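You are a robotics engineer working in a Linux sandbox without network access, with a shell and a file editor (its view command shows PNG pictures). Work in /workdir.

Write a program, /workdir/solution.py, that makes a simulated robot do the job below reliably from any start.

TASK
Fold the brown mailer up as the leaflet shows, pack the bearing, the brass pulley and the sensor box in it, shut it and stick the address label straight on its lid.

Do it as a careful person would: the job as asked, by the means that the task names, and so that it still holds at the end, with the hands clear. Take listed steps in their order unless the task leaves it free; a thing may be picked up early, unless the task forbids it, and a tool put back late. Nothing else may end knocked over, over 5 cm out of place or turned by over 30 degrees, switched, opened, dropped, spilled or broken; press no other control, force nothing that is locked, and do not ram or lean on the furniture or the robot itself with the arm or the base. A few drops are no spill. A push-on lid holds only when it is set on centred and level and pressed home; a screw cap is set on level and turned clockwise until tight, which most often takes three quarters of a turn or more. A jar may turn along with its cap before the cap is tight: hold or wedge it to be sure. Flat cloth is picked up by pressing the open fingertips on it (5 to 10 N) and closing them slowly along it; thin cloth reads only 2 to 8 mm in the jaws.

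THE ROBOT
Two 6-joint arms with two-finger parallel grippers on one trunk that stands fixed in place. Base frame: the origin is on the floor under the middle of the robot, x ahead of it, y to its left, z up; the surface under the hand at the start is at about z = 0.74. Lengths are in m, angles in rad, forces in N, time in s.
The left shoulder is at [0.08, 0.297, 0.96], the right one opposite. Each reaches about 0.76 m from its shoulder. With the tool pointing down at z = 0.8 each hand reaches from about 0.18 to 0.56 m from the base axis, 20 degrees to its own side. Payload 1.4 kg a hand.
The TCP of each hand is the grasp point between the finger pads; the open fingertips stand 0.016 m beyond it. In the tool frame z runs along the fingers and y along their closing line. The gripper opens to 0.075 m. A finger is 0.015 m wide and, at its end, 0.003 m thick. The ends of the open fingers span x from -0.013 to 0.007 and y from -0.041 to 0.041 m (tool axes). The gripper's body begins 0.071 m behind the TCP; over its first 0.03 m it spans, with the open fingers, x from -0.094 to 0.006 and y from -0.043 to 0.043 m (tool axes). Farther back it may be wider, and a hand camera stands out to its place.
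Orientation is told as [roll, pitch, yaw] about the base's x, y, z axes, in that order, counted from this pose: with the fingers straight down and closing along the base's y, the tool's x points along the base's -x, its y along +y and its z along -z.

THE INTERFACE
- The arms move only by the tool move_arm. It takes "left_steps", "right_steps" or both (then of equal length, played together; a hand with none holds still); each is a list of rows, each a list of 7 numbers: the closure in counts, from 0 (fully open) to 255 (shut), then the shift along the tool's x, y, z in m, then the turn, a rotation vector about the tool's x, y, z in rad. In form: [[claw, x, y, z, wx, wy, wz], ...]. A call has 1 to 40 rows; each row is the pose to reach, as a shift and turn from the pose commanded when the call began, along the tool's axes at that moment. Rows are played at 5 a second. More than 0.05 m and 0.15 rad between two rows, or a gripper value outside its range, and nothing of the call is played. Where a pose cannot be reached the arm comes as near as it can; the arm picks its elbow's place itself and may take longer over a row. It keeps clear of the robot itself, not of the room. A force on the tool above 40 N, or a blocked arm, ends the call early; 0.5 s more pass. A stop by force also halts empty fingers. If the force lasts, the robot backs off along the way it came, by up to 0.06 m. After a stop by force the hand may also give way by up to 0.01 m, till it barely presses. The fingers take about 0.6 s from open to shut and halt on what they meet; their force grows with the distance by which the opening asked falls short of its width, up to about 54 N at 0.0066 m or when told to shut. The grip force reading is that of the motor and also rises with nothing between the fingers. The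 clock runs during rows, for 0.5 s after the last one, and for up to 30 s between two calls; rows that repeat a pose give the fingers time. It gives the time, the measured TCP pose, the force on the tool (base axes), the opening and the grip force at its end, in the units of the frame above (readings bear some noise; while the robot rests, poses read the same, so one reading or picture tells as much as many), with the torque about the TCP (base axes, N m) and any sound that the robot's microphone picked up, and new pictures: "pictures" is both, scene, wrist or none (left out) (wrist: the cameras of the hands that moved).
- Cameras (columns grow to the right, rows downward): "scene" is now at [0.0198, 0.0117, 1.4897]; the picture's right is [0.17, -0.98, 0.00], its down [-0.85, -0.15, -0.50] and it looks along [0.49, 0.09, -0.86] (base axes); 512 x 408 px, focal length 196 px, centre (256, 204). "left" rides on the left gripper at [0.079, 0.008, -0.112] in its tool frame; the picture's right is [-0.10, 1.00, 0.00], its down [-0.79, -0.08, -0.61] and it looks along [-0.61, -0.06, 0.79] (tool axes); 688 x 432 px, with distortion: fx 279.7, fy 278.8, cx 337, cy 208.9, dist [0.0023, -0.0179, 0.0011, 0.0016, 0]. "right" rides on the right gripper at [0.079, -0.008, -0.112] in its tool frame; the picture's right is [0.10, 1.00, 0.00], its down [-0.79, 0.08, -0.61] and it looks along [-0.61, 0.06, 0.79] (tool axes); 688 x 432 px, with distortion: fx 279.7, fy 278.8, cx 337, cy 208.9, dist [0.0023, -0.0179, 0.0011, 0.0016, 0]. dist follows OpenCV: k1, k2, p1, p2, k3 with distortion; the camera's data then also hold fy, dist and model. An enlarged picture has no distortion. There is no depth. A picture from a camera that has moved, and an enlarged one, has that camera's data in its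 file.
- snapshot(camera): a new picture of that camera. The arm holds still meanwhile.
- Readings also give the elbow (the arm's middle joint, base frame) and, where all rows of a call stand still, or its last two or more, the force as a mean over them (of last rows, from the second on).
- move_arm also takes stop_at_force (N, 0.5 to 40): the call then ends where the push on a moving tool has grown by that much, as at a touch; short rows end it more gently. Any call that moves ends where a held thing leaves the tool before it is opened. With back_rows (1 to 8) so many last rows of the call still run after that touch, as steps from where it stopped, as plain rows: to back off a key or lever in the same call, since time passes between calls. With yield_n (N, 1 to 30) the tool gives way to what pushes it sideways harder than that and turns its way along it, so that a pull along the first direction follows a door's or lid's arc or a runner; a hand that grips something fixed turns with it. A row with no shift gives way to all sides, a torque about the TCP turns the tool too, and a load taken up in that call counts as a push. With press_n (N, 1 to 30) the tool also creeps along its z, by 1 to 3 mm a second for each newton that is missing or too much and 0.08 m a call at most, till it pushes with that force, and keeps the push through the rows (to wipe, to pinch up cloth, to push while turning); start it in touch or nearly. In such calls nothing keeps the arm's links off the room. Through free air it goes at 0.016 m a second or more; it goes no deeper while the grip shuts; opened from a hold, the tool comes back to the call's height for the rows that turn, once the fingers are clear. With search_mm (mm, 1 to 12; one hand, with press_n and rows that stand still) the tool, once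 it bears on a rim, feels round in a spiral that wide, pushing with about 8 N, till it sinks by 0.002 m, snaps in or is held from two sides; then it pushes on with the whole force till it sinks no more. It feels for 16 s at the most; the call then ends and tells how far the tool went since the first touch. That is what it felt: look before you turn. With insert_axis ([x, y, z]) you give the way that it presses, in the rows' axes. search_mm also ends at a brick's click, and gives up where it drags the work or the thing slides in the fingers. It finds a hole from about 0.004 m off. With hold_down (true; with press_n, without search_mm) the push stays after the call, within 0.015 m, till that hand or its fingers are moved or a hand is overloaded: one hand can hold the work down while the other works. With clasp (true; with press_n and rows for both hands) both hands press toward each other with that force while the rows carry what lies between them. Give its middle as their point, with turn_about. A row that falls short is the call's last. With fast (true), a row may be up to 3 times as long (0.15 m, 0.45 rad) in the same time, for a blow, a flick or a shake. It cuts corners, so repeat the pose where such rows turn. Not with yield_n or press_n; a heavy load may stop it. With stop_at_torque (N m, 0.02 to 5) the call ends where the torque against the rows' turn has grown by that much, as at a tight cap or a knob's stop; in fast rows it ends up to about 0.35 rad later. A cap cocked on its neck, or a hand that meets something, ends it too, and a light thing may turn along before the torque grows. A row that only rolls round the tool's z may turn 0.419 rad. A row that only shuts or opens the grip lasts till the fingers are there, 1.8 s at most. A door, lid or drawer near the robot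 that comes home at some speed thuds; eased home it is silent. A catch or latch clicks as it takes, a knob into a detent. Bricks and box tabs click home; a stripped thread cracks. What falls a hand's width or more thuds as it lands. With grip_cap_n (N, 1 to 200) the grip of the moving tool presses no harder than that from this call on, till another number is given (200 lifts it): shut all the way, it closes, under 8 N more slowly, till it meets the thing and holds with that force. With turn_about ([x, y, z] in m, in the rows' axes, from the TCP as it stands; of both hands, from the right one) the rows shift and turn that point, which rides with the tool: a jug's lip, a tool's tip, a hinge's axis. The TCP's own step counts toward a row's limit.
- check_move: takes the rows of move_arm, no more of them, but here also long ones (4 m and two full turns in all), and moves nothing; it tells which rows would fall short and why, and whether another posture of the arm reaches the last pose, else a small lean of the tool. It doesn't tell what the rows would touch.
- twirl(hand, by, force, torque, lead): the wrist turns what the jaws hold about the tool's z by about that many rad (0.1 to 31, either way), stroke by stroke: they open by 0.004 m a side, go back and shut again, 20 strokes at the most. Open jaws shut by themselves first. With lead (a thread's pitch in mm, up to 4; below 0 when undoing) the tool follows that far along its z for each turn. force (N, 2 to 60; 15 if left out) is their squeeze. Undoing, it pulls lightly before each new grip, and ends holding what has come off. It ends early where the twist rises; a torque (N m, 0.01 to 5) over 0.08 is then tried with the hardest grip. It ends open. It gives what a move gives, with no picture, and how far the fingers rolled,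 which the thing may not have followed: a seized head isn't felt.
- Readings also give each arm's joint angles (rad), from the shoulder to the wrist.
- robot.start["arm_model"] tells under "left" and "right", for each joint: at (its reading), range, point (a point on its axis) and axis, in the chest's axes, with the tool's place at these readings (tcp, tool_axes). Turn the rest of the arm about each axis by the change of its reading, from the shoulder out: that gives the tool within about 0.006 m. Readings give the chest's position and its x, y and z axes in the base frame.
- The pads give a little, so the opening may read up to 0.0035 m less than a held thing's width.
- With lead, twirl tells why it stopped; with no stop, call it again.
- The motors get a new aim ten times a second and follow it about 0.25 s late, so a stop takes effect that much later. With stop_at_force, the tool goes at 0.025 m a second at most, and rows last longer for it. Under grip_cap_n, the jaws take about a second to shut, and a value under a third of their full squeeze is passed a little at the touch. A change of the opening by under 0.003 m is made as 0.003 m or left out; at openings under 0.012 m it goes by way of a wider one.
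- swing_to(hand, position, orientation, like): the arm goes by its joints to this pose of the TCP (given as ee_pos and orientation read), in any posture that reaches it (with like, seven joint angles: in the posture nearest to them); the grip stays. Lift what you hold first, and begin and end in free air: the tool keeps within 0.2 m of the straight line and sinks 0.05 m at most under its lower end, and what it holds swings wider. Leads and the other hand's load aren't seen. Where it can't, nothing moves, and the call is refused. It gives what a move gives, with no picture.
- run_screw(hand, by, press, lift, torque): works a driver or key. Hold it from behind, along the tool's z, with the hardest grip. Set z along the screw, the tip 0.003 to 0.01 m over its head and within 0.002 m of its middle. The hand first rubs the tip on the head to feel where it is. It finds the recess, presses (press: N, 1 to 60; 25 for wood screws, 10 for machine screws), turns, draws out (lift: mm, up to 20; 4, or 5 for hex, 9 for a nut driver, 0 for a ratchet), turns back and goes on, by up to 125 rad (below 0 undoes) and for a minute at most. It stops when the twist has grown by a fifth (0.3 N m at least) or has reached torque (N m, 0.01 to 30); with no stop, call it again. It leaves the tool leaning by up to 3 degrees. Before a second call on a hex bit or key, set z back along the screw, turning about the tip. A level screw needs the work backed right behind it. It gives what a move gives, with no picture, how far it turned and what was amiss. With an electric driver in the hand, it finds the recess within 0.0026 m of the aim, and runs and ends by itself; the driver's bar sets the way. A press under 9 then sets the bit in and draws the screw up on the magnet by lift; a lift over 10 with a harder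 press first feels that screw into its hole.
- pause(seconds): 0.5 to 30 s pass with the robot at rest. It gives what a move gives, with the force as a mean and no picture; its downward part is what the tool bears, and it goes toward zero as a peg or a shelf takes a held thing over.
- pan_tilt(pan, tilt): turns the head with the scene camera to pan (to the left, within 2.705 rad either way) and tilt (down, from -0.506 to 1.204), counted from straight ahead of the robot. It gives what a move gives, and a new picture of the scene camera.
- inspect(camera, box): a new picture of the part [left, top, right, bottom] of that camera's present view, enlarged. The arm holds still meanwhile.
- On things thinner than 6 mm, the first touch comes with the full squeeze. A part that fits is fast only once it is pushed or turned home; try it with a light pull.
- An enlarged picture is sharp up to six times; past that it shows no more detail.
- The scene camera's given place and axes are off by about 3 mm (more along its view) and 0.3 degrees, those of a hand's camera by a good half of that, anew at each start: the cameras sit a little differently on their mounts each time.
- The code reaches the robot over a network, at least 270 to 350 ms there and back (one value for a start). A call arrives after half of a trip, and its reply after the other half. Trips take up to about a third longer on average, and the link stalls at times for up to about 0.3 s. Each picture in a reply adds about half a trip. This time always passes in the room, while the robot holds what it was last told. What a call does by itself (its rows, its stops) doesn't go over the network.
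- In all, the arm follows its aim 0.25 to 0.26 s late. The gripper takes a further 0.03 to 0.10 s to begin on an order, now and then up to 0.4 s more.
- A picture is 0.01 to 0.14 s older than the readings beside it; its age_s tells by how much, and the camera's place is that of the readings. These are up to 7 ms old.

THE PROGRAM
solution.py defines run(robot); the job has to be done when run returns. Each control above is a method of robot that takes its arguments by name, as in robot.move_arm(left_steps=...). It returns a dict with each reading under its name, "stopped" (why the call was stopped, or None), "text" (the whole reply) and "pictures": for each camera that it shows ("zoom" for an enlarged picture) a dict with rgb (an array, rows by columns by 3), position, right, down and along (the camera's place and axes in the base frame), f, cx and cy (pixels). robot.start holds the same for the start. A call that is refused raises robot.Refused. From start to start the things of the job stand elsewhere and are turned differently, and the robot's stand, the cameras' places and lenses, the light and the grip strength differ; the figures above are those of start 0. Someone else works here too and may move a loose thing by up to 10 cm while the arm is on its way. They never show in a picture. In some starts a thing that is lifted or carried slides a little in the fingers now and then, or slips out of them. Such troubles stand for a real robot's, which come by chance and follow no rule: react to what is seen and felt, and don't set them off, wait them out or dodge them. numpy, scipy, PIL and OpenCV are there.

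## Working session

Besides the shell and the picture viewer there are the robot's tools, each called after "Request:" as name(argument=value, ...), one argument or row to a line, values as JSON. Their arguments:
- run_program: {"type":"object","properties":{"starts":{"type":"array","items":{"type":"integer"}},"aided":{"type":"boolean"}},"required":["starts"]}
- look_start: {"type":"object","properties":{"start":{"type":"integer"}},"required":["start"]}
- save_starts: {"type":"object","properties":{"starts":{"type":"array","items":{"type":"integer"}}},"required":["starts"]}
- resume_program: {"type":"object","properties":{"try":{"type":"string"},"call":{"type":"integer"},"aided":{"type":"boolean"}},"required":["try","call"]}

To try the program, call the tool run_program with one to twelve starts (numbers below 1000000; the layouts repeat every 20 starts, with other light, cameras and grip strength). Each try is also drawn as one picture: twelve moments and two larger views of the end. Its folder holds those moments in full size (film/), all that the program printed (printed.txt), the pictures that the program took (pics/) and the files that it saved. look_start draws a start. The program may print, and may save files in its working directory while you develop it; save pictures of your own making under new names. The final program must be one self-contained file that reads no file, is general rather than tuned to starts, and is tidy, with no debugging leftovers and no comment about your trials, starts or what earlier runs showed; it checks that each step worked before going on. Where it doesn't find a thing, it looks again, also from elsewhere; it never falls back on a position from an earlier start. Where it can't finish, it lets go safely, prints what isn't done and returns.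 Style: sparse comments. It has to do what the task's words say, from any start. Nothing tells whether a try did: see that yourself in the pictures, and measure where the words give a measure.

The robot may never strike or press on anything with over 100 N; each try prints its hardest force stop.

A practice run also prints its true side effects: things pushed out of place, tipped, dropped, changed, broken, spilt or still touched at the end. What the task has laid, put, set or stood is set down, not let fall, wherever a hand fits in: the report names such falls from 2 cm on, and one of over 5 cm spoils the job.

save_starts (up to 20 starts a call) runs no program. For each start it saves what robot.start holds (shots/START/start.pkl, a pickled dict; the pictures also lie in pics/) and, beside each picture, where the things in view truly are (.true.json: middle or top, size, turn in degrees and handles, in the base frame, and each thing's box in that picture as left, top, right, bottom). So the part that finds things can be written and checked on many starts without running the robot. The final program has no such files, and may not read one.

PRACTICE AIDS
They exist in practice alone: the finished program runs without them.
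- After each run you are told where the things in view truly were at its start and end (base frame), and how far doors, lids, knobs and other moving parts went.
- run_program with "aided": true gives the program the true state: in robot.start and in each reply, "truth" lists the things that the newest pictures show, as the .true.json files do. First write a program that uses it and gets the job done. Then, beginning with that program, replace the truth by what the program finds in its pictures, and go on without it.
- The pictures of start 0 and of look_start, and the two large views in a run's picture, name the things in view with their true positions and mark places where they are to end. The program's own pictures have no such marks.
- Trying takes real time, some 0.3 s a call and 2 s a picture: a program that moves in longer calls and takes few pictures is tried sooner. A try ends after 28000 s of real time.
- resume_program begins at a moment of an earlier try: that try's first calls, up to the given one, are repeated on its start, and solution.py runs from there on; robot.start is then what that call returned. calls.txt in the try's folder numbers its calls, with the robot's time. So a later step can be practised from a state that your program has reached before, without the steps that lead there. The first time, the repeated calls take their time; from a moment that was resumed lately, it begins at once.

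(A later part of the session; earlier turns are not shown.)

```bash
cd /workdir; cat src/e_job.py
```

```text
# ---------------------------------------------------------------- the job

STANDING = {'front': 76, 'back': 86}
FORMED = {'front': 90, 'back': 89, 'front ear': 90, 'back ear': 90, 'outer': 90, 'top': 90, 'inner': 90}
SURE = {'bearing': 0.62, 'pulley': 0.76, 'sensor box': 0.68, 'label': 0.75}


class Job(Folder):
    def __init__(self, robot):
        super().__init__(Arms(robot), None)
        self.robot, self.cal = robot, Calibration(self.arms)
        self.folds, self.things, self.slack = {}, {}, 0.0

    def travel(self, ends, height=0.11, **options):
        solids = self.solids(*SHAPES) + self.standing() if 'label' in self.things else []
        self.arms.go({h: route(h, self.arms.aim[h], a, height, solids) + [a] for h, a in ends.items()}, 0.047, 0.143, **options)
        self.arms.reseat(*ends)

    def solids(self, *but):
        label = self.things['label']
        return [self.leaflet, Solid(label.at(0, 31), label.yaw, (60, 70), 0, 76)] + [
            self.things[name] for name in SHAPES if name in self.things and name not in but]

    # ---- looking

    def look(self, *free):
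        """Finds the mailer again; gives the share of its outline that was seen."""
        view = self.eye.zoom(self.box.at(0, 30, 20), 0.24)
        box = search_mailer(view, self.box, self.folds, 0.11, 30)
        folds = scan_folds(view, box, self.folds, free)
        if any(abs(folds[name] - self.folds.get(name, 0)) > 15 for name in free):
            box = search_mailer(view, self.box, folds, 0.11, 30)
            folds = scan_folds(view, box, folds, free)
        box, folds, seen = fit_mailer(view, box, folds, free)
        self.note_look(box, folds, seen, free)
        if seen > 0.25:
            self.box, self.folds = box, folds
        return seen

    def seek(self, view, name, centre, reach, packed=False):
        turning = name not in ('bearing', 'pulley')
        place = spot(view, name, centre, reach, 0.002, np.arange(0, 360, 10 if turning else 360) * DEG, packed)[1]
        score, place = spot(view, name, place.centre, 0.008, 0.0007, place.yaw + (np.arange(-7, 8) * DEG if turning else np.zeros(1)), packed)
        return score, Part(name, place.centre, place.yaw) if name in SHAPES else place

    def search(self, names):
        """The best matches for these things on the table; one near the thing's last place is trusted more."""
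        best = dict.fromkeys(names, (0, None))
        for name in self.things.keys() & names:
            centre = self.things[name].centre
            score, place = self.seek(self.eye.zoom(centre, 0.1), name, centre, 0.02)
            best[name] = score + 0.1, place
        for x, y, radius in ((0.45, 0.24, 0.29), (0.45, -0.26, 0.29), (0.33, 0.25, 0.2), (0.6, 0.25, 0.2), (0.45, 0, 0.2), (0.42, 0.47, 0.2)):
            missing = [name for name in names if best[name][0] < SURE[name] + 0.06]
            if missing:
                view = self.eye.zoom(np.array([x, y, TABLE]), radius)
            for name in missing:
                best[name] = max(best[name], self.seek(view, name, np.array([x, y]), radius), key=lambda b: b[0])
        return best

    def find(self, *names):
        """Finds these things, if need be with the hands swung farther out of the way."""
        best = self.search(names)
        if any(best[name][0] < SURE[name] for name in names):
            self.travel(WIDE, 0.2)
            best = self.search(names)
            self.travel(PARK, 0.2)
        for name, (score, place) in best.items():
            self.note_thing(name, score, place)
            if score < SURE[name] - 0.05:
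                raise Failed(f'the {name} cannot be found')
            self.things[name] = place

    def survey(self):
        self.travel(PARK, 0.2)
        self.eye = Eye(self.robot)
        wide = self.eye.wide
        self.find_mailer()
        foot = find_leaflet(wide)
        self.leaflet = Solid(foot.at(0, 40), foot.yaw, (195, 40), 0, 300)
        self.front = table_edge(wide, np.array([0.42, 0, TABLE]), -X)[0]
        self.left = table_edge(wide, np.array([0.42, 0.3, TABLE]), Y)[1]
        self.find(*SURE)

    def calibrate(self, poses):
        """Shows the flat blank to both hand cameras; the pictures count only if it has stayed where it was."""
        A, box, shots = self.arms, self.box, []
        x, y = np.clip(box.at(0, 50)[:2], (0.33, -0.1), (0.41, 0.1))
        for dx, dy, z, yaw, lean in poses:
            aims = {h: Aim([x + dx, y + dy * s, TABLE + z], tool(-yaw * DEG * s, Y * s, lean * DEG), OPEN) for h, s in SIDE.items()}
            A.go({h: [a] for h, a in aims.items()}, 0.045, pictures='wrist')
            views = {h: View(A.reply['pictures'][h]) for h in HANDS}
            shots += [(self.cal.mount(h, view), view) for h, view in views.items()]
        self.watch_blank()
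        if np.linalg.norm(self.box.at(0, 200) - box.at(0, 200)) + np.linalg.norm(self.box.centre - box.centre) < 0.006:
            for shot in shots:
                self.cal.add(*shot, box)
            A.aim = {h: Aim(*A.pose(h), OPEN) for h in HANDS}

    def measure_arms(self):
        usual = [(0, 0.10, 0.13, 20, 9), (0, 0.13, 0.12, 70, 0), (-0.03, 0.11, 0.15, 45, 9)]
        other = [(0.02, 0.10, 0.15, 30, 0), (-0.03, 0.14, 0.13, 60, 9), (-0.04, 0.09, 0.12, 5, 9)]
        for poses in (usual, other, usual):
            self.calibrate(poses)
            if min(map(self.cal.count, HANDS)) >= 2:
                return
        raise Failed('the hand cameras do not see the flat mailer')

    # ---- making room

    def choose_places(self):
        """Where the mailer is to lie for each run of steps, and what that leaves of the table."""
        F, fixed = Folder, self.solids(*SHAPES)
        sides = {h: [(F.ears, h), (F.upright, h), (F.side_top, h), (F.side_wall, h), (F.side_down, h)] for h in HANDS}
        self.walls = Rehearsal({}, 0.075, (F.front_wall, 'right'), (F.front_over, 'right'), (F.back_wall, 'right'))
        runs = {'walls': (self.walls, 0.36, 0.03, (0, -8, 8, 16, 24)),
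                'right': (Rehearsal(STANDING, 0.085, (F.steady, 'left'), *sides['right']), 0.405, 0.03, (0,)),
                'left': (Rehearsal(STANDING, 0.085, (F.hold_side, 'right'), *sides['left']), 0.405, -0.01, (0,))}
        self.places, self.space = {}, {}
        for name, (run, *near) in runs.items():
            self.places[name], self.space[name] = run.best_place(*near, fixed, self.front, self.arms)
        self.places['lid'] = Box((0.41, 0.015), -90 * DEG)
        goal = self.places['walls'].at(*MIDDLE)
        self.pivot = max((goal + d for d in grid(0.08, 0.01).reshape(-1, 3) if (goal + d)[0] > self.front + 0.1),
                         key=lambda p: min(SWEEP + 0.01, *(s.beside(p) for s in fixed)) - np.linalg.norm(p - goal) / 10)
        path = self.blank_path(wrap(self.places['walls'].yaw - self.box.yaw), True)
        self.busy = np.vstack([moved(self.places[name], runs[name][0].cloud) for name in runs]
                              + [moved(box, rim_points({})) for box in path])

    def packing_room(self, name, parts):
        """The room for taking this part as packing needs it, with those that are packed later still there."""
        box, part, order = self.places['lid'], parts[name], list(PACKING)
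        solids = [parts[other] for other in order[order.index(name) + 1:] if other in parts] + self.solids(*SHAPES)
        space = part.best_grip(solids + [Solid(box.at(0, 15), box.yaw, (140, 75), 0, 260)], PACKING[name][:1])[0]
        return min(space, part.centre[1] - box.centre[1] - 0.2, part.distance(self.busy) - 0.015)

    def parking_spot(self, name, grip, stay):
        """A part's place out of the way, and the grip's yaw there."""
        others, options = self.solids(name), []
        for x, y in itertools.product(np.arange(max(0.3, self.front + 0.05), 0.57, 0.02), np.arange(0.3, min(self.left - 0.055, 0.47), 0.02)):
            part = Part(name, (x, y))
            free = min(min(s.beside(part.centre) for s in others) - 0.06, part.distance(self.busy) - 0.015)
            options.append((min(free, 0.025) - abs(x - {'bearing': 0.38, 'pulley': 0.44, 'sensor box': 0.5}[name]) / 15 - y / 25, x, y))
        best = (-np.inf, None, None)
        for _, x, y in sorted(options, reverse=True)[:25]:
            yaws = np.array([0, 20, -20, 45, -45, 90, -90, 180, 160, 200]) * DEG
            space, yaw = max((min(0.012, room('left', Part(name, (x, y)).grip(yaw, *grip[1:]), others)) - k / 1e4, yaw) for k, yaw in enumerate(yaws))
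            parts = {**stay, name: Part(name, (x, y), yaw)}
            best = max(best, (min([space] + [self.packing_room(n, parts) for n in parts]), parts[name], yaw), key=lambda b: b[0])
            if best[0] > 0.009:
                break
        return best[1:]

    def fetch(self, name, leans, askew=False):
        """Takes the part with the left hand and lifts it; gives the grip."""
        A, h, stayed = self.arms, 'left', False
        for _ in range(6):
            part = self.things[name]
            space, (yaw, *grip) = part.best_grip(self.solids(name) + self.standing(), leans, askew)
            self.travel({h: part.grip(yaw, *grip, 0.055), 'right': PARK['right']}, 0.055)
            A.settle(h, within=0.003, tries=1)
            score, seen = self.seek(self.cal.correct(h, View(self.robot.snapshot(camera=h)['pictures'][h])), name, part.centre, 0.035)
            self.note_thing(name, score, seen, 'space %.0f grip %s' % (space * 1000, np.round([yaw / DEG, *grip], 2)))
            turned = 0 if part.round else wrap(seen.yaw - part.yaw, np.pi)
            sure = score > 0.45 and np.linalg.norm(seen.centre - part.centre) < 0.018 and abs(turned) < 0.2
            if sure or stayed:
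                a = seen.grip(yaw + turned, *grip) if sure else part.grip(yaw, *grip)
                A.go({h: [a.but(Z * 0.032)]})
                A.settle(h, tries=1)
                A.go({h: [a]}, step=0.012)
                A.settle(h, tries=1)
                A.go({h: [a.but(gap=0)] * 7}, grip_cap_n=40 if part.round else 25)
                self.note('shut', h)
                A.go({h: [a.but(Z * 0.036, gap=0)]}, step=0.012)
                A.settle(h, within=0.003)
                self.note('lifted', h)
                if self.holds(part):
                    return (yaw, *grip)
                A.go({h: [a.but(Z * 0.004, gap=0)] + [a.but(Z * 0.004)] * 3 + [a.but(Z * 0.06)]}, step=0.015)
            self.travel({h: PARK[h]})
            self.find(name)
            stayed = np.linalg.norm(self.things[name].centre - part.centre) < 0.005
        raise Failed(f'the {name} cannot be picked up')

    def holds(self, part):
        return -0.008 < self.arms.gap('left') - part.width < 0.004

    def standing(self):
        box, lid = Solid(self.box.centre, self.box.yaw, (90, 55), 0, 57), Solid(self.box.at(0, 53), self.box.yaw, (122, 4), 0, 210)
        return [] if self.folds.get('back', 0) < 45 else [box] if self.folds.get('lid', 0) > 60 else [box, lid]

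    def park(self, name, stay):
        """Sets a part aside where packing can take it."""
        A, h = self.arms, 'left'
        grip = self.fetch(name, (15, 0, 28, 42, 52, -12, -25), True)
        part, yaw = self.parking_spot(name, grip, stay)

        def at(z, gap=0):
            return part.grip(yaw, *grip[1:3], gap, z * MM)

        self.travel({h: at(36)}, 0.04, resume=0)
        A.settle(h, within=0.003, tries=1)
        held, wide = self.holds(part), min(OPEN, part.width + 0.02)
        self.note('parked %s %s' % (np.round(part.centre[:2], 2), held), h)
        A.go({h: [at(z) for z in (25, 14, 8, 4, 0, -3, -6, -6)] + [at(-3, wide)] * 4 + [at(20, wide), at(55, wide)]})
        self.things[name] = part

    def clear_table(self):
        for _ in range(4):
            parts = {name: self.things[name] for name in PACKING}
            stay = {name: part for name, part in parts.items() if self.packing_room(name, parts) > 0.004}
            if len(stay) == len(parts):
                return
            while len(stay) < len(parts):
                name = max((n for n in parts if n not in stay), key=lambda n: min(0.008, parts[n].best_grip(self.solids(n), (15, 42, -25))[0]) + parts[n].centre[1] / 100)
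                self.park(name, stay)
                stay[name] = self.things[name]
            self.watch_blank()
            self.find(*PACKING)
            if all(np.linalg.norm(self.things[name].centre - stay[name].centre) < 0.015 for name in stay):
                return

    def blank_path(self, turn, last):
        """Places of the blank as it is turned by this much, and taken to where it is folded if that is the last turn."""
        goal = self.places['walls']
        stops = [self.box]
        if abs(turn) > 20 * DEG or not last:
            stops += [Box(self.pivot - Box((0, 0), yaw).at(*MIDDLE), yaw) for yaw in self.box.yaw + turn * np.array([0.1, 0.9 if last else 1])]
        stops += [Box(goal.centre, self.box.yaw + turn)] if last else []
        path = [self.box]
        for a, b in zip(stops, stops[1:]):
            far = np.linalg.norm(b.at(*MIDDLE) - a.at(*MIDDLE)) + 0.16 * abs(b.yaw - a.yaw)
            path += [between(a, b, t) for t in span(0, 1, 0.06 / (far + 1e-6))[1:]]
        return path

    def best_slide(self):
        """The room, the cage and the path for the next slide of the blank; a large turn may be made in parts."""
        turn, best = wrap(self.places['walls'].yaw - self.box.yaw), (-np.inf, None, None)
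        for part in [turn] + [np.sign(turn) * a * DEG for a in (95, 70, 45, 20, 0) if a * DEG < abs(turn) - 0.2]:
            path = self.blank_path(part, part == turn)
            if best[0] < 0.008 and (abs(part) > 0.3 or part == turn or np.linalg.norm(self.pivot - self.box.at(*MIDDLE)) > 0.05):
                best = max(best, (*best_cage(path, self.solids(), self.front), path), key=lambda b: b[0])
        return best

    def slide_blank(self):
        """Cages the blank between two fingertips and slides it toward its place."""
        A, (score, cage, path) = self.arms, self.best_slide()
        if cage is None:
            raise Failed('the flat mailer cannot be slid into place')
        self.note('cage %.0f turn %.0f of %.0f %s' % (score * 1000, (path[-1].yaw - path[0].yaw) / DEG, wrap(self.places['walls'].yaw - self.box.yaw) / DEG, [(c[0][0][:2], c[1]) for c in cage.values()]))

        rise = dict.fromkeys(HANDS, 0.0)

        def tip(h, box, out=0.0, push=(0, 0, 0)):
            (at, outward), pose = cage[h]
            return fingertip(h, box.at(*at + out * outward), *pose).but(Z * rise[h] * (1 - 0.6 * path.index(box) / len(path)), push=push)

        def squeeze(h, box):
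            return 1.5 * unit(tip(OTHER[h], box).p - tip(h, box).p) - 3 * Z

        above = {h: tip(h, path[0], 20) for h in HANDS}
        self.travel({h: a.but(Z * 0.025) for h, a in above.items()})
        A.settle(*HANDS, within=0.002)
        A.go({h: [a.but(Z * z * MM) for z in (15, 10, 6, 3, 0, -3)] + [a.but(push=-Z * f) for f in (2, 3.5, 3.5)] for h, a in above.items()})
< truncated lines 267-272 >
...ays.items()}, step=0.018, resume=0):
            self.note('slid', *HANDS)
            A.go({h: [A.aim[h].but(0.8 * np.clip(A.aim[h].p - A.pose(h)[0], -0.015, 0.015) * (1, 1, 0))] * 2 for h in HANDS}, resume=0)
            self.note('trimmed', *HANDS)
        out = {h: MM * path[-1].R @ cage[h][0][1] for h in HANDS}
        ends = {h: A.aim[h].but(p=A.pose(h)[0], push=0 * Z) for h in HANDS}
        A.go({h: [a.but(out[h] * k + Z * z * MM) for k, z in ((4, -2), (10, 2), (14, 6), (16, 14), (16, 40))] for h, a in ends.items()})
        self.box = path[-1]

    def find_mailer(self):
        """Searches the whole table for the flat blank, if need be with the hands swung farther out of the way."""
        for hands in (WIDE, PARK):
            self.box = search_mailer(self.eye.zoom(np.array([0.42, 0, TABLE]), 0.6), Box((0.42, 0), 0), {}, 0.3, 180)
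            if self.look() > 0.25:
                self.eye.gauge(self.box)
                if self.look() > 0.4:
                    return
            self.travel(hands, 0.2)
        raise Failed('the flat mailer cannot be found')

    def watch_blank(self):
        self.travel(PARK)
        if self.look() < 0.4:
            self.find_mailer()

    def in_place(self, slack):
        goal = self.places['walls']
        if np.linalg.norm(self.box.centre - goal.centre) > 0.035 or abs(wrap(self.box.yaw - goal.yaw)) > 10 * DEG:
            return False
        space = min(self.walls.clearance(self.box, self.solids(), self.front), self.walls.freedom(self.box, self.arms))
        self.note('space %.0f' % (space * 1000))
        return space > min(0.008, self.space['walls'] - 0.003) - slack * MM

    def place_blank(self, slack=0):
        for attempt in range(9):
            if self.in_place(slack + 1.8 * attempt):
                self.slack = max(self.slack, slack + 1.8 * attempt)
                return
            self.slide_blank()
            self.watch_blank()
        raise Failed('the flat mailer cannot be slid into place')

    def refine_arms(self):
        """Measures the arms once more, low down where they are to work."""
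        shots = len(self.cal.shots)
        for _ in range(2):
            if len(self.cal.shots) == shots:
                self.calibrate([(-0.02, 0.10, 0.07, 5, 9), (-0.04, 0.13, 0.05, 50, 22), (0.02, 0.14, 0.06, 80, 8)])
                self.place_blank(self.slack + 2)

    # ---- folding

    def stand_aside(self, *hands):
        self.arms.go({h: self.clear(h, 0.02) + [self.aside(h)] for h in hands})
        self.arms.reseat(*hands)

    def raise_front(self):
        h = 'right'
        self.travel({h: self.aside(h) for h in HANDS})
        for _ in range(8):
            if self.look('front', 'right front ear') < 0.4 or self.folds['front'] < 12 and not self.in_place(self.slack + 7):
                self.folds = {}
                self.watch_blank()
                self.place_blank(self.slack)
                self.travel({h: self.aside(h) for h in HANDS})
                continue
            if self.folds['front'] > 55:
                self.folds['front'] = 74
                return
            if self.folds['front'] < 12:
                self.front_wall(h, self.folds['right front ear'] < 22)
                self.folds.update({'front': 25, 'right front ear': 28})
            else:
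                self.front_over(h)
                self.folds['front'] = 74
            self.arms.go({h: [self.aside(h)]})
            self.arms.reseat(h)
        raise Failed('the front wall does not stay up')

    def raise_back(self):
        for _ in range(5):
            if self.back_wall('right', self.folds.get('right wing', 0) < 22):
                self.folds.update({'back': 86, 'right wing': 5})
            self.stand_aside(*HANDS)
            self.look('back', 'lid', 'right wing')
            if self.folds['back'] > 65:
                return
        raise Failed('the back wall does not stay up')

    def fold_ears(self, h):
        self.ears(h)
        self.folds.update({f'{h} front ear': 88, f'{h} back ear': 88})
        self.stand_aside(h)
        if f'{OTHER[h]} outer' not in self.folds:
            self.look('back', 'lid', f'{h} wing')
            self.upright(h)
            self.stand_aside(h)
        self.look('back', 'lid', f'{h} wing')

    def fold_side(self, h):
        for thrust, lower in ((5.5, 0), (6.5, 3), (5, 6), (7.5, 9), (6, 12), (8.5, 12)):
            self.side_top(h, thrust, lower)
            self.folds.update({f'{h} top': 55, f'{h} inner': 8})
            self.look(f'{h} top')
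            if self.folds[f'{h} top'] > 30:
                break
        else:
            raise Failed('a side wall cannot be turned up')
        standing = False
        for _ in range(4):
            latched = (standing or self.side_wall(h)) and self.side_down(h)
            self.stand_aside(h)
            self.folds.update({f'{h} outer': 75, f'{h} top': 75, f'{h} inner': 75})
            self.look(f'{h} outer', 'back', 'lid')
            standing = self.folds[f'{h} outer'] > 68
            if standing and latched:
                self.folds.update({f'{h} outer': 90, f'{h} top': 90, f'{h} inner': 90})
                return
        raise Failed('a side wall does not latch')

    def take_front(self):
        for _ in range(4):
            if self.steady('left', self.places['right']):
                self.folds['front'] = 88
                self.look('back', 'lid')
                return
            self.let_go('left')
            self.look('front', 'back', 'lid')
        raise Failed('the front wall cannot be gripped')

    def change_hands(self):
        self.let_go('left')
        self.look('back', 'lid')
        self.hold_side('right', self.places['left'])
        self.look('back', 'lid')

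    def set_for_packing(self):
        self.stand_aside('left')
        self.hold_side('right', self.places['lid'])
        self.let_go('right')
        self.folds.update(FORMED)
        self.look('back', 'lid', 'left outer', 'right outer')

    # ---- packing

    def stow(self, name):
        """Takes the held part into the mailer and sets it down there."""
        A, h, part = self.arms, 'left', self.things[name]
        lean, entry, *path, end = PACKING[name]

        def at(place, z, gap=0):
            return Part(name, self.box.at(*place)).grip(self.box.yaw + np.pi / 2, lean, 0, gap, CARD + z * MM)

        self.travel({h: at((-215, entry[1] - 18), 34)}, 0.04, resume=0)
        self.note('beside', h)
        if not self.holds(part):
            return
        self.look('lid')
        A.go({h: [at((-170, entry[1] - 18), 74), at((entry[0] - 20, entry[1] - 14), 74), at(entry, 66)]}, step=0.025, resume=0)
        A.settle(h)
        self.note('over', h)
        if self.holds(part):
            A.go({h: [at(entry, 12)]}, step=0.012)
            A.settle(h)
            A.go({h: [at(place, 12) for place in (*path, end, end)]}, step=0.008)
            self.note('there', h)
            A.go({h: [at(end, z) for z in (7, 3, 0, -3, -5, -5)]})
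            self.note('down', h)
            wide = part.width + 0.008
            way = [at(end, -4, wide)] * 4 + [at(end, 14, wide), at((end[0] * 0.7, end[1] - 14), 40, wide), at((end[0] * 0.6, min(end[1], 0) - 30), 80, wide)]
            A.go({h: way}, step=0.015)

    def packed(self, name, centre, reach):
        score, place = self.seek(self.eye.zoom(self.box.at(0, 0, 20), 0.12), name, centre, reach, True)
        self.note_thing(name, score, place, 'at %s' % np.round((place.centre - self.box.centre) @ self.box.R / MM)[:2])
        return score > 0.38 + 2 * (reach - 0.02) and (abs((place.centre - self.box.centre) @ self.box.R)[:2] < (0.075, 0.045)).all()

    def pack(self, name):
        for _ in range(4):
            self.fetch(name, PACKING[name][:1])
            self.stow(name)
            self.travel({'left': PARK['left']}, 0.07)
            self.look('lid')
            if self.packed(name, self.box.at(*PACKING[name][-1]), 0.02):
                break
            try:
                self.find(name)
            except Failed:
                if self.packed(name, self.box.centre, 0.06):
                    break
                raise
        else:
            raise Failed(f'the {name} cannot be packed')
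        del self.things[name]

    # ---- the lid and the label

    def fold_wings(self):
        self.travel({h: self.aside(h) for h in HANDS})
        self.hold_lid('left')
        self.note('lid held', 'left')
        for _ in range(3):
            self.first_wing('right')
            self.folds.update({'right wing': 85, 'lid': 0})
            self.look('right wing')
            if self.folds['right wing'] > 45:
                break
        self.last_wing('left')

    def lid_angle(self, h):
        """Looks at the lid from the side with a hand camera."""
        a = self.aim(h, (170, -10, 85), (90, 30, 0), 75)
        self.arms.go({h: [a.but(Z * 0.05), a, a]}, pictures='wrist')
        view = self.cal.correct(h, View(self.arms.reply['pictures'][h]))
        folds = scan_folds(view, self.box, self.folds, ['lid'])
        box, folds, seen = fit_mailer(view, self.box, folds, ['lid'])
        self.note_look(box, folds, seen, ['lid'])
        return folds['lid']

    def close_lid(self):
        h = 'right'
        self.shut(h)
        self.folds.update({'lid': 90, 'flap': 90, 'left wing': 90, 'right wing': 90})
        for least in (86, 80, 78):
            self.stand_aside(h)
            self.look()
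            if self.lid_angle(h) >= least:
                return
            self.stand_aside(h)
            self.press_lid(h)
        raise Failed('the lid does not stay shut')

    def take_label(self):
        A, h = self.arms, 'right'

        def at(slope, back=0.0):
            a = on_label(label.at(0, -28, 74.5), label.v, slope, 28)
            return a.but(-a.R[:, 2] * back)

        label = None
        for _ in range(3):
            self.travel(PARK)
            self.find('label')
            stayed, label = label and np.linalg.norm(label.centre - self.things['label'].centre) < 0.003, self.things['label']
            solids = self.standing() + [self.leaflet, Solid(label.at(0, 47), label.yaw, (60, 54), 0, 75)]
            slope = max(range(10, 46, 5), key=lambda t: min(0.006, room(h, at(t), solids), room(h, at(t, 0.035), solids)) - abs(t - 20) / 1e4)
            self.note('slope %d room %.0f' % (slope, 1000 * room(h, at(slope, 0.035), solids)))
            self.travel({h: at(slope, 0.035)}, 0.1)
            A.settle(h)
            score, seen = self.seek(self.eye.zoom(label.centre, 0.1), 'label', label.centre, 0.012)
            self.note_thing('label', score, seen)
            if stayed or score > 0.5 and np.linalg.norm(seen.centre - label.centre) < 0.004:
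                break
        A.go({h: [at(slope)]}, step=0.012)
        A.settle(h)
        self.note('at label', h)
        held = at(slope).but(gap=0)
        A.go({h: [held] * 6}, grip_cap_n=20)
        A.go({h: [held.but(Z * 0.015)]}, step=0.005)
        A.go({h: [held.but(Z * 0.06 - label.v * 0.02)]}, step=0.01)
        self.note('label up', h)

    def lay_label(self):
        """Lays the label's far end on the lid, pins it there and draws the fingers off; False if the jaws came empty."""
        A, h, o, way = self.arms, 'right', 'left', self.box.v
        far = self.box.at(18, 41, 54)

        def at(slope, gap=0, back=0):
            a = on_label(far + 0.069 * (np.sin(slope * DEG) * Z - np.cos(slope * DEG) * way) - way * back * MM, way, 24, gap)
            return a.but(-a.R[:, 1] * gap * MM / 2)

        self.travel({h: at(29).but(Z * 0.04)}, 0.12)
        A.go({h: [at(29).but(Z * 0.014)]})
        A.settle(h)
        view = self.eye.zoom(self.box.at(0, 0, 54), 0.1)
        bare = view.plan(view.brown, self.box.at(18, 25, 75), 0.008, 0.002).mean()
        self.note('bare %.2f' % bare)
        if bare > 0.3:
            return False
        A.go({h: [at(29), at(20), at(12), at(12)]}, step=0.005)
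        self.note('label down', h)
        pin = self.aim(o, (-18, 22, 54), (90, 33, -5))
        self.travel({o: self.aim(o, (170, 45, 130), (90, 33, -5))})
        A.go({o: [pin.but(Z * z * MM) for z in (60, 22, 11, 7, 3.5, 0)] + [pin.but(push=-Z * f) for f in (1, 2, 4, 10)]})
        A.go({h: [at(12, 12)] * 4 + [at(12, 12, 40)]}, step=0.005)
        self.note('label free', h, o)
        A.go({h: [at(12, 12, 45).but(self.box.u * 0.13 + Z * 0.03)]})
        self.travel({h: PARK[h].but(gap=0.012)})
        return True

    def rub_label(self):
        h, way = 'left', []
        for u, vs in ((-18, (22, 0, -16, -30)), (-1, (-30, -10, 12, 34)), (-35, (34, 12, -10, -30))):
            for v in vs:
                a = self.aim(h, (u, v, 54), (90, 30, -5))
                way += [a.but(Z * 0.012), a.but(Z * 0.003), a.but(push=-Z * 3), a.but(push=-Z * 6), a, a.but(Z * 0.012)]
        self.arms.go({h: self.clear(h, 0.012) + way})
        self.travel(PARK)
        self.look()
        score, place = self.seek(self.eye.zoom(self.box.at(0, 0, 54), 0.12), 'stuck label', self.box.centre, 0.06)
        self.note_thing('stuck label', score, place, 'at %s askew %.1f' % (np.round((place.centre - self.box.centre) @ self.box.R / MM)[:2], wrap(place.yaw - self.box.yaw) / DEG))
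        if score < 0.5:
            raise Failed('the label is not seen on the lid')
        if abs(wrap(place.yaw - self.box.yaw, np.pi / 2)) > 8 * DEG:
            raise Failed('the label has stuck askew')

    # ---- the steps

    def lay_out(self):
        self.survey()
        self.measure_arms()
        self.choose_places()
        self.clear_table()
        self.place_blank()
        self.refine_arms()

    def fold_up(self):
        self.raise_front()
        self.raise_back()
        self.take_front()
        self.fold_ears('right')
        self.fold_side('right')
        self.change_hands()
        self.fold_ears('left')
        self.fold_side('left')
        self.set_for_packing()

    def shut_up(self):
        self.fold_wings()
        self.flap('right')
        self.close_lid()

    def stick_label(self):
        self.shove(Box((0.45, 0.02), -90 * DEG))
        self.look()
        for _ in range(3):
            self.take_label()
            if self.lay_label():
                return self.rub_label()
        raise Failed('the label cannot be taken')

    def give_up(self):
        """Sets down a part that is being carried, lets go and draws the hands back."""
        A = self.arms
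        for h in HANDS:
            a = A.aim[h].but(push=0 * Z, twist=0 * Z)
            if a.gap == 0 and A.gap(h) > 0.032:
                A.go({h: [a, a.but(Z * (TABLE - a.p[2]))]}, step=0.005, resume=0, stop_at_force=8)
            a = A.aim[h].but(push=0 * Z, twist=0 * Z)
            wide = a.but(gap=min(OPEN, A.gap(h) + 0.02))
            A.go({h: [a] + [wide] * 4 + [wide.but(-a.R[:, 2] * 0.06)]}, resume=0, grip_cap_n=200)
        self.travel(PARK, 0.22)
```

```bash
cd /workdir; cat src/d_pack.py; cat dev/t_plan.py; (python3 dev/smoke.py 3 dbg > /tmp/smoke.txt 2>&1 &) 
```

```text
# ---------------------------------------------------------------- room for the hands

FINGER = ((-4, 6, 2.5, 0), (-15, 6, 4.5, 13), (-27, 6, 6.5, 26), (-45, 7, 13, 43), (-63, 8, 20, 60), (-94, 9, 25, 72))
JAWS = np.array([(x, s * t, -z) for *ends, t, z in FINGER for x in (*ends, sum(ends) / 2) for s in (-1, 1)]) * MM
BODY = np.array([(x, y, z) for x in (68, 97) for y in (-14, 14) for z in (114, 142)] + [(x, 0, 125) for x in (20, 45)]
                + [(x, y, 98) for x in (-94, -44, 6) for y in (-43, 43)]
                + [(-44 + r * c, r * s, z) for r, z in ((29, 130), (45, 170), (45, 215)) for c, s in map(polar, range(0, 360, 45))]) * [MM, MM, -MM]
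PARK = {h: Aim([0.25, 0.5 * SIDE[h], 0.99], DOWN, OPEN) for h in HANDS}
WIDE = {h: Aim([0.12, 0.58 * SIDE[h], 0.99], tool(0.5 * SIDE[h]), OPEN) for h in HANDS}


def hull(a):
    """Points on the hand."""
    return a.p + np.vstack([JAWS + np.sign(JAWS) * Y * a.gap / 2, BODY]) @ a.R.T


class Solid(Box):
    """An upright thing with a rounded rectangle for its foot; sizes are in mm."""

    def __init__(self, centre, yaw, half, radius, top):
        super().__init__(centre, yaw)
        self.half, self.radius, self.top = np.array(half) * MM, radius * MM, top * MM

    def beside(self, P):
        q = abs((P - self.centre) @ self.R)[..., :2] - self.half
        return np.linalg.norm(np.maximum(q, 0), axis=-1) + np.minimum(q.max(-1), 0) - self.radius

    def distance(self, P):
        return np.maximum(self.beside(P), P[..., 2] - TABLE - self.top).min()


TRUNK = [Solid((0, 0), 0, (154, 430), 0, 155)] + [Solid(shoulder(h), 0, (0, 0), 65, 300) for h in HANDS]


def room(h, a, solids):
    """How much room the hand has at this aim, from the things round it, the robot and the ends of its reach."""
    P = hull(a)
    return min([(inverse(h, a.p, a.R)[1] - 0.06) / 10, P[-len(BODY):, 2].min() - TABLE - 0.005] + [s.distance(P) for s in TRUNK + solids])


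def route(h, start, end, height, solids):
    """Aims that lift the hand to this height, or higher where things are in the way, and take it by its joints over the end."""
    def raised(a, height):
        return a.but(Z * max(0, TABLE + height - hull(a)[:, 2].min()), push=0 * Z, twist=0 * Z)

    def across(height):
        a, b = (inverse(h, raised(c, height).p, c.R)[0] for c in (start, end))
        return [raised(Aim(*forward(h, a + (b - a) * t)[:2], end.gap), height) for t in (0.2, 0.4, 0.6, 0.8)]

    def space(height):
        return min([0.01] + [s.distance(hull(a)) for a in across(height) for s in solids]) - height / 50

    height = max(height + np.array([0, 0.025, 0.05, 0.09]), key=space)
    return [start.but(push=0 * Z, twist=0 * Z), raised(start, height)] + across(height) + [raised(end, height)]


def moved(box, P):
    """Carries points from a mailer at the origin to this one."""
    return box.centre + (P - TABLE * Z) @ box.R.T


def rim_points(folds):
    shapes = outlines(Box((0, 0), 0), folds)
    return np.vstack([a + (np.roll(a, -1, 0) - a) * t for a in shapes for t in (0, 1 / 3, 2 / 3)])


class Rehearsal:
    """Stands in for the arms and notes their aims, to choose a place for the mailer before the steps are taken."""

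    def __init__(self, folds, edge, *steps):
        self.aim, self.aims, self.edge = {}, {}, edge
        folder = Folder(self, Box((0, 0), 0))
        self.aim = {h: folder.aside(h) for h in HANDS}
        for step, h in steps:
            step(folder, h)
        self.cloud = np.vstack([rim_points(folds)] + [hull(a) for a in self.aims.values()])

    def go(self, ways, **options):
        for h, way in ways.items():
            self.aims.update({(h, *np.round(a.p / 0.025), *np.round(rotvec(a.R) / 0.25), *np.round(a.push / 8)): a for a in way})
            self.aim[h] = way[-1]
        self.clicked = True

    def pose(self, h):
        return self.aim[h].p, self.aim[h].R

    def gap(self, h):
        return max(self.aim[h].gap, 3 * CARD)

    def settle(self, *hands, **options):
        pass

    def clearance(self, box, solids, front):
        """The room that the mailer and the hands have from the things round them and from the table's edge."""
        P = moved(box, self.cloud)
        return min([box.centre[0] - front - self.edge] + [s.distance(P) for s in TRUNK + solids])

    def freedom(self, box, arms):
        """The room that the commands have from the robot's body and from the ends of its reach."""
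        aims = [(key[0], a.but(p=moved(box, a.p), R=box.R @ a.R, push=box.R @ a.push, twist=box.R @ a.twist)) for key, a in self.aims.items()]
        near = np.vstack([hull(Aim(*arms.command(h, a), a.gap)) for h, a in aims])
        return min([inverse(h, a.p, a.R)[1] / 10 for h, a in aims] + [s.distance(near) for s in TRUNK])

    def best_place(self, x, y, turns, solids, front, arms):
        """The place nearest to x, y that leaves enough room, and that room."""
        best = (-np.inf, None, None)
        shifts = itertools.product(np.arange(-0.06, 0.051, 0.01), np.arange(-0.06, 0.17, 0.02), turns)
        for cost, dx, dy, turn in sorted((np.hypot(dx, dy / 2) / 20 + abs(turn) / 1e4, dx, dy, turn) for dx, dy, turn in shifts):
            box = Box((x + dx, y + dy), (turn - 90) * DEG)
            if 0.018 - cost > best[0] and (space := min(0.018, self.clearance(box, solids, front))) - cost > best[0]:
                space = min(space, self.freedom(box, arms))
                best = max(best, (space - cost, box, space), key=lambda b: b[0])
        return best[1:]


# ---------------------------------------------------------------- sliding the flat blank

NOTCHES = [(np.array([s * u, v, 0]), np.r_[polar(way), 0] * (s, 1, 0), np.cos(cone * DEG)) for s in (-1, 1)  # place, way out, width
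           for u, v, way, cone in ((138, 58, 45, 40), (138, -58, -45, 40), (79, 206, 35, 30))]
MIDDLE, SWEEP = (0, 41), 0.222


def between(a, b, t):
    """The blank part of the way from one place to another."""
    turned = Box((0, 0), a.yaw + (b.yaw - a.yaw) * t)
    return Box(a.at(*MIDDLE) * (1 - t) + b.at(*MIDDLE) * t - turned.at(*MIDDLE), turned.yaw)


def fingertip(h, p, yaw, lean):
    """The aim for a shut fingertip on the table; yaw and lean count from the line to the shoulder."""
    az = np.arctan2(*(p - shoulder(h))[1::-1])
    R = tool(az + yaw * DEG * SIDE[h], -heading(az) + 0.6 * Y * SIDE[h], lean * DEG)
    return Aim(p + Z * MM * (max(4 * R[2, 0], -6 * R[2, 0]) + 2.5 * abs(R[2, 1])), R, 0)


def glide(h, a, way):
    """Near 1 where a fingertip slides freely this way, 0 where friction makes the soft arm dig it in."""
    p, _, points, axes = forward(h, inverse(h, a.p, a.R)[0])
    J = np.cross(axes, p - points)
    give = J.T @ (J[:, 2] / STIFFNESS)
    return 1 - give @ units(way) / give[2]


def best_cage(path, solids, front):
    """Two opposite notches of the blank for the fingertips, and how to hold the hands, along these places."""
    @functools.cache
    def holds(h, k):
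        at, out, _ = NOTCHES[k]
        tips, options = [path[0].at(*at + 20 * out)] + [box.at(*at) for box in path], []
        for pose in itertools.product((-40, 0, 40, 80), (-8, 0, 10, 22, 34)):
            aims = [fingertip(h, p, *pose) for p in tips]
            free = min(glide(h, a, b.p - a.p) for a, b in zip(aims[1:], aims[2:]))
            space = min(0.02, (free - 0.25) / 15, min(p[0] for p in tips) - front - 0.01)
            if space > -0.01:
                space = min(space, *(room(h, a, solids) for a in aims))
            options.append((space - abs(pose[1] - 5) / 1e4 - abs(pose[0]) / 1e5, pose, np.array([hull(a) for a in aims])))
        return sorted(options, key=lambda o: -o[0])[:4]

    best = (-np.inf, None)
    for i, j in itertools.permutations(range(len(NOTCHES)), 2):
        line = unit(NOTCHES[i][0] - NOTCHES[j][0])
        opposed = min(line @ NOTCHES[i][1] - NOTCHES[i][2], -line @ NOTCHES[j][1] - NOTCHES[j][2])
        if opposed > 0 and min(box.R[1] @ line for box in path) > 0.2:
            for a, b in itertools.product(holds('left', i), holds('right', j)):
                apart = np.linalg.norm(a[2][:, :, None] - b[2][:, None], axis=-1).min()
                score = min(a[0], b[0], (apart - 0.04) / 2) + opposed / 100 + (a[0] + b[0]) / 10
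                best = max(best, (score, {'left': (NOTCHES[i][:2], a[1]), 'right': (NOTCHES[j][:2], b[1])}), key=lambda c: c[0])
    return best


# ---------------------------------------------------------------- the parts

SHAPES = {'bearing': ((0, 0), 23.5, 18), 'pulley': ((0, 0), 21, 26), 'sensor box': ((39, 22), 0, 26)}
PACKING = {'bearing': (42, (16, 8), (30, 16), (35, 20), (35, 29)),  # the hand's lean, then the way in the mailer
           'pulley': (23, (-4, -16), (6, -24), (33, -24), (35, -17)),
           'sensor box': (36, (-27, 0), (-27, 2))}


class Part(Solid):
    def __init__(self, name, centre, yaw=0.0):
        super().__init__(centre, yaw, *SHAPES[name])
        self.name, self.width, self.round = name, 2 * (self.half[1] + self.radius), not self.half[0]

    def grip(self, yaw, lean, roll, gap, above=0.0):
        """The aim for jaws round the part, leaning toward the camera and rolled to one side."""
        R = tool(yaw, -heading(yaw), lean * DEG) @ rot(X * roll * DEG)
        p = self.centre + R @ [2 * MM, 0, 9 * MM]
        p[2] = TABLE + above + (0.004 if self.round else 0.011) + 0.006 * abs(np.sin(lean * DEG)) + abs(roll) * 0.0003
        return Aim(p, R, gap)

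    def best_grip(self, solids, leans, askew=False):
        """The room that the left hand has at best, with the yaw, lean, roll and opening for it."""
        turns = range(0, 360, 15) if self.round else [t + k for t in (0, 180) for k in ((0, -28, 28) if askew else (0,))]
        rolls = (0, -14, 14) if askew and not self.round else (0,)
        options = []
        for turn, lean, roll, gap in itertools.product(turns, leans, rolls, (OPEN, self.width + 0.014)):
            grip, skew = (self.yaw + turn * DEG, lean, roll, gap), (not self.round and turn % 180 > 0) + (roll != 0)
            if gap == OPEN or not skew:
                space = min(room('left', self.grip(*grip, z), solids) for z in (0, 0.06))
                options.append((min(space, 0.012) + gap / 4 - abs(lean - leans[0]) / 2e4 - skew / 400 + np.cos(grip[0]) / 1e3, space, grip))
        return max(options)[1:]


def on_label(at, way, slope, gap):
    """The aim for jaws that hold the label's near end by its faces, sloping down that way and a little askew."""
    across, along = np.cross(Z, way), np.cos(slope * DEG) * way - np.sin(slope * DEG) * Z
    y, z = np.cross(across, along), polar(-30) @ (along, across)
    return Aim(at, np.column_stack([np.cross(y, z), y, z]), gap * MM)
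from lib import *
exec(''.join(open('/workdir/src/'+f).read() for f in ('c_fold.py','d_pack.py','e_job.py')))
from parts import truth
NAME={'bearing':'bearing','pulley':'brass pulley','sensor box':'sensor box'}
LEAF={0:(.70,.12,-90),1:(.664,.06,-96),2:(.724,-.07,-86),3:(.72,.1,-90),4:(.76,.008,-82),5:(.872,-.168,-90),6:(.572,-.112,-90),7:(.648,.0,-90),8:(.756,.044,-92),9:(.688,-.112,-82),10:(.808,-.008,-90),11:(.648,-.084,-82),12:(.704,-.112,-84),13:(.672,-.116,-80),14:(.78,0,-90),15:(.66,-.1,-90),16:(.70,.1,-90),17:(.732,0,-86),18:(.73,-.03,-90),19:(.724,.05,-102)}
FR={5:.294,8:.298,14:.296,17:.25,18:.25,19:.25}
Folder.note=lambda *a,**k:None
I=lambda v:' '.join('%d'%round(x) for x in v)
class Cmd(Arms):
    def __init__(s): s.shift=np.zeros(3); s.offset={h:np.zeros(6) for h in HANDS}; s.trim={h:np.zeros(6) for h in HANDS}
def job(s):
    T=truth(s); J=Job.__new__(Job); J.arms=Cmd(); J.folds={}; m=T['brown mailer']; J.box=Box(m['centre'],m['yaw']*DEG)
    J.things={n:Part(n,T[k]['centre'],T[k]['yaw']*DEG) for n,k in NAME.items()}; t=T['address label']; J.things['label']=Box(t['centre'],t['yaw']*DEG)
    f=Box(LEAF[s][:2],LEAF[s][2]*DEG); J.leaflet=Solid(f.at(0,40),f.yaw,(195,40),0,300); J.front=FR.get(s,0.2 if s in(0,1,2,3,10,12,13,15,16) else 0.187); J.left=0.51 if s in(5,6,9,12,17) else 0.56
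    return J
if __name__=='__main__':
  for s in map(int,sys.argv[1:]):
    J=job(s); t0=time.time(); J.choose_places(); t1=time.time()
    print(s,{k:I([*b.centre[:2]*1000,b.yaw/DEG]) for k,b in J.places.items() if k!='lid'},'space',I([1000*x for x in J.space.values()]),I(J.pivot[:2]*1000),'t %.1f'%(t1-t0))
    parts={n:J.things[n] for n in PACKING}; stay={n:p for n,p in parts.items() if J.packing_room(n,parts)>0.004}; o='   stay '+''.join(n[0] for n in stay)
    while len(stay)<3:
        name = max((n for n in parts if n not in stay), key=lambda n: min(0.008, parts[n].best_grip(J.solids(n), (15, 42, -25))[0]) + parts[n].centre[1] / 100)
        sp,g=parts[name].best_grip(J.solids(name),(15,0,28,42,52,-12,-25),True); p,yaw=J.parking_spot(name,g,stay); stay[name]=J.things[name]=p
        o+=' | %s sp %d g(%s)->(%s)'%(name[0],sp*1000,I([g[0]/DEG,g[1],g[2],g[3]*1000]),I([*p.centre[:2]*1000,yaw/DEG]))
    print(o,'rooms',I([1000*J.packing_room(n,stay) for n in PACKING]),'t %.1f'%(time.time()-t1)); t1=time.time(); o='   '
    for _ in range(4):
        turn=wrap(J.places['walls'].yaw-J.box.yaw); sc,cage,path=J.best_slide()
        if cage is None: o+=' NONE'; break
        last=np.linalg.norm(path[-1].centre-J.places['walls'].centre)<1e-4 and abs(wrap(path[-1].yaw-J.places['walls'].yaw))<1e-3
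        cl=[min(x.distance(moved(b,rim_points({}))) for x in J.solids()) for b in path]
        o+=' [%.0f: turn %.0f/%.0f clear %d/%d %s]'%(sc*1000,(path[-1].yaw-path[0].yaw)/DEG,turn/DEG,cl[0]*1000,min(cl[1:])*1000,cage and ';'.join(I([*c[0][0][:2],*c[1]]) for c in cage.values())); J.box=path[-1]
        if last: break
    print(o,'t %.1f'%(time.time()-t1))
```

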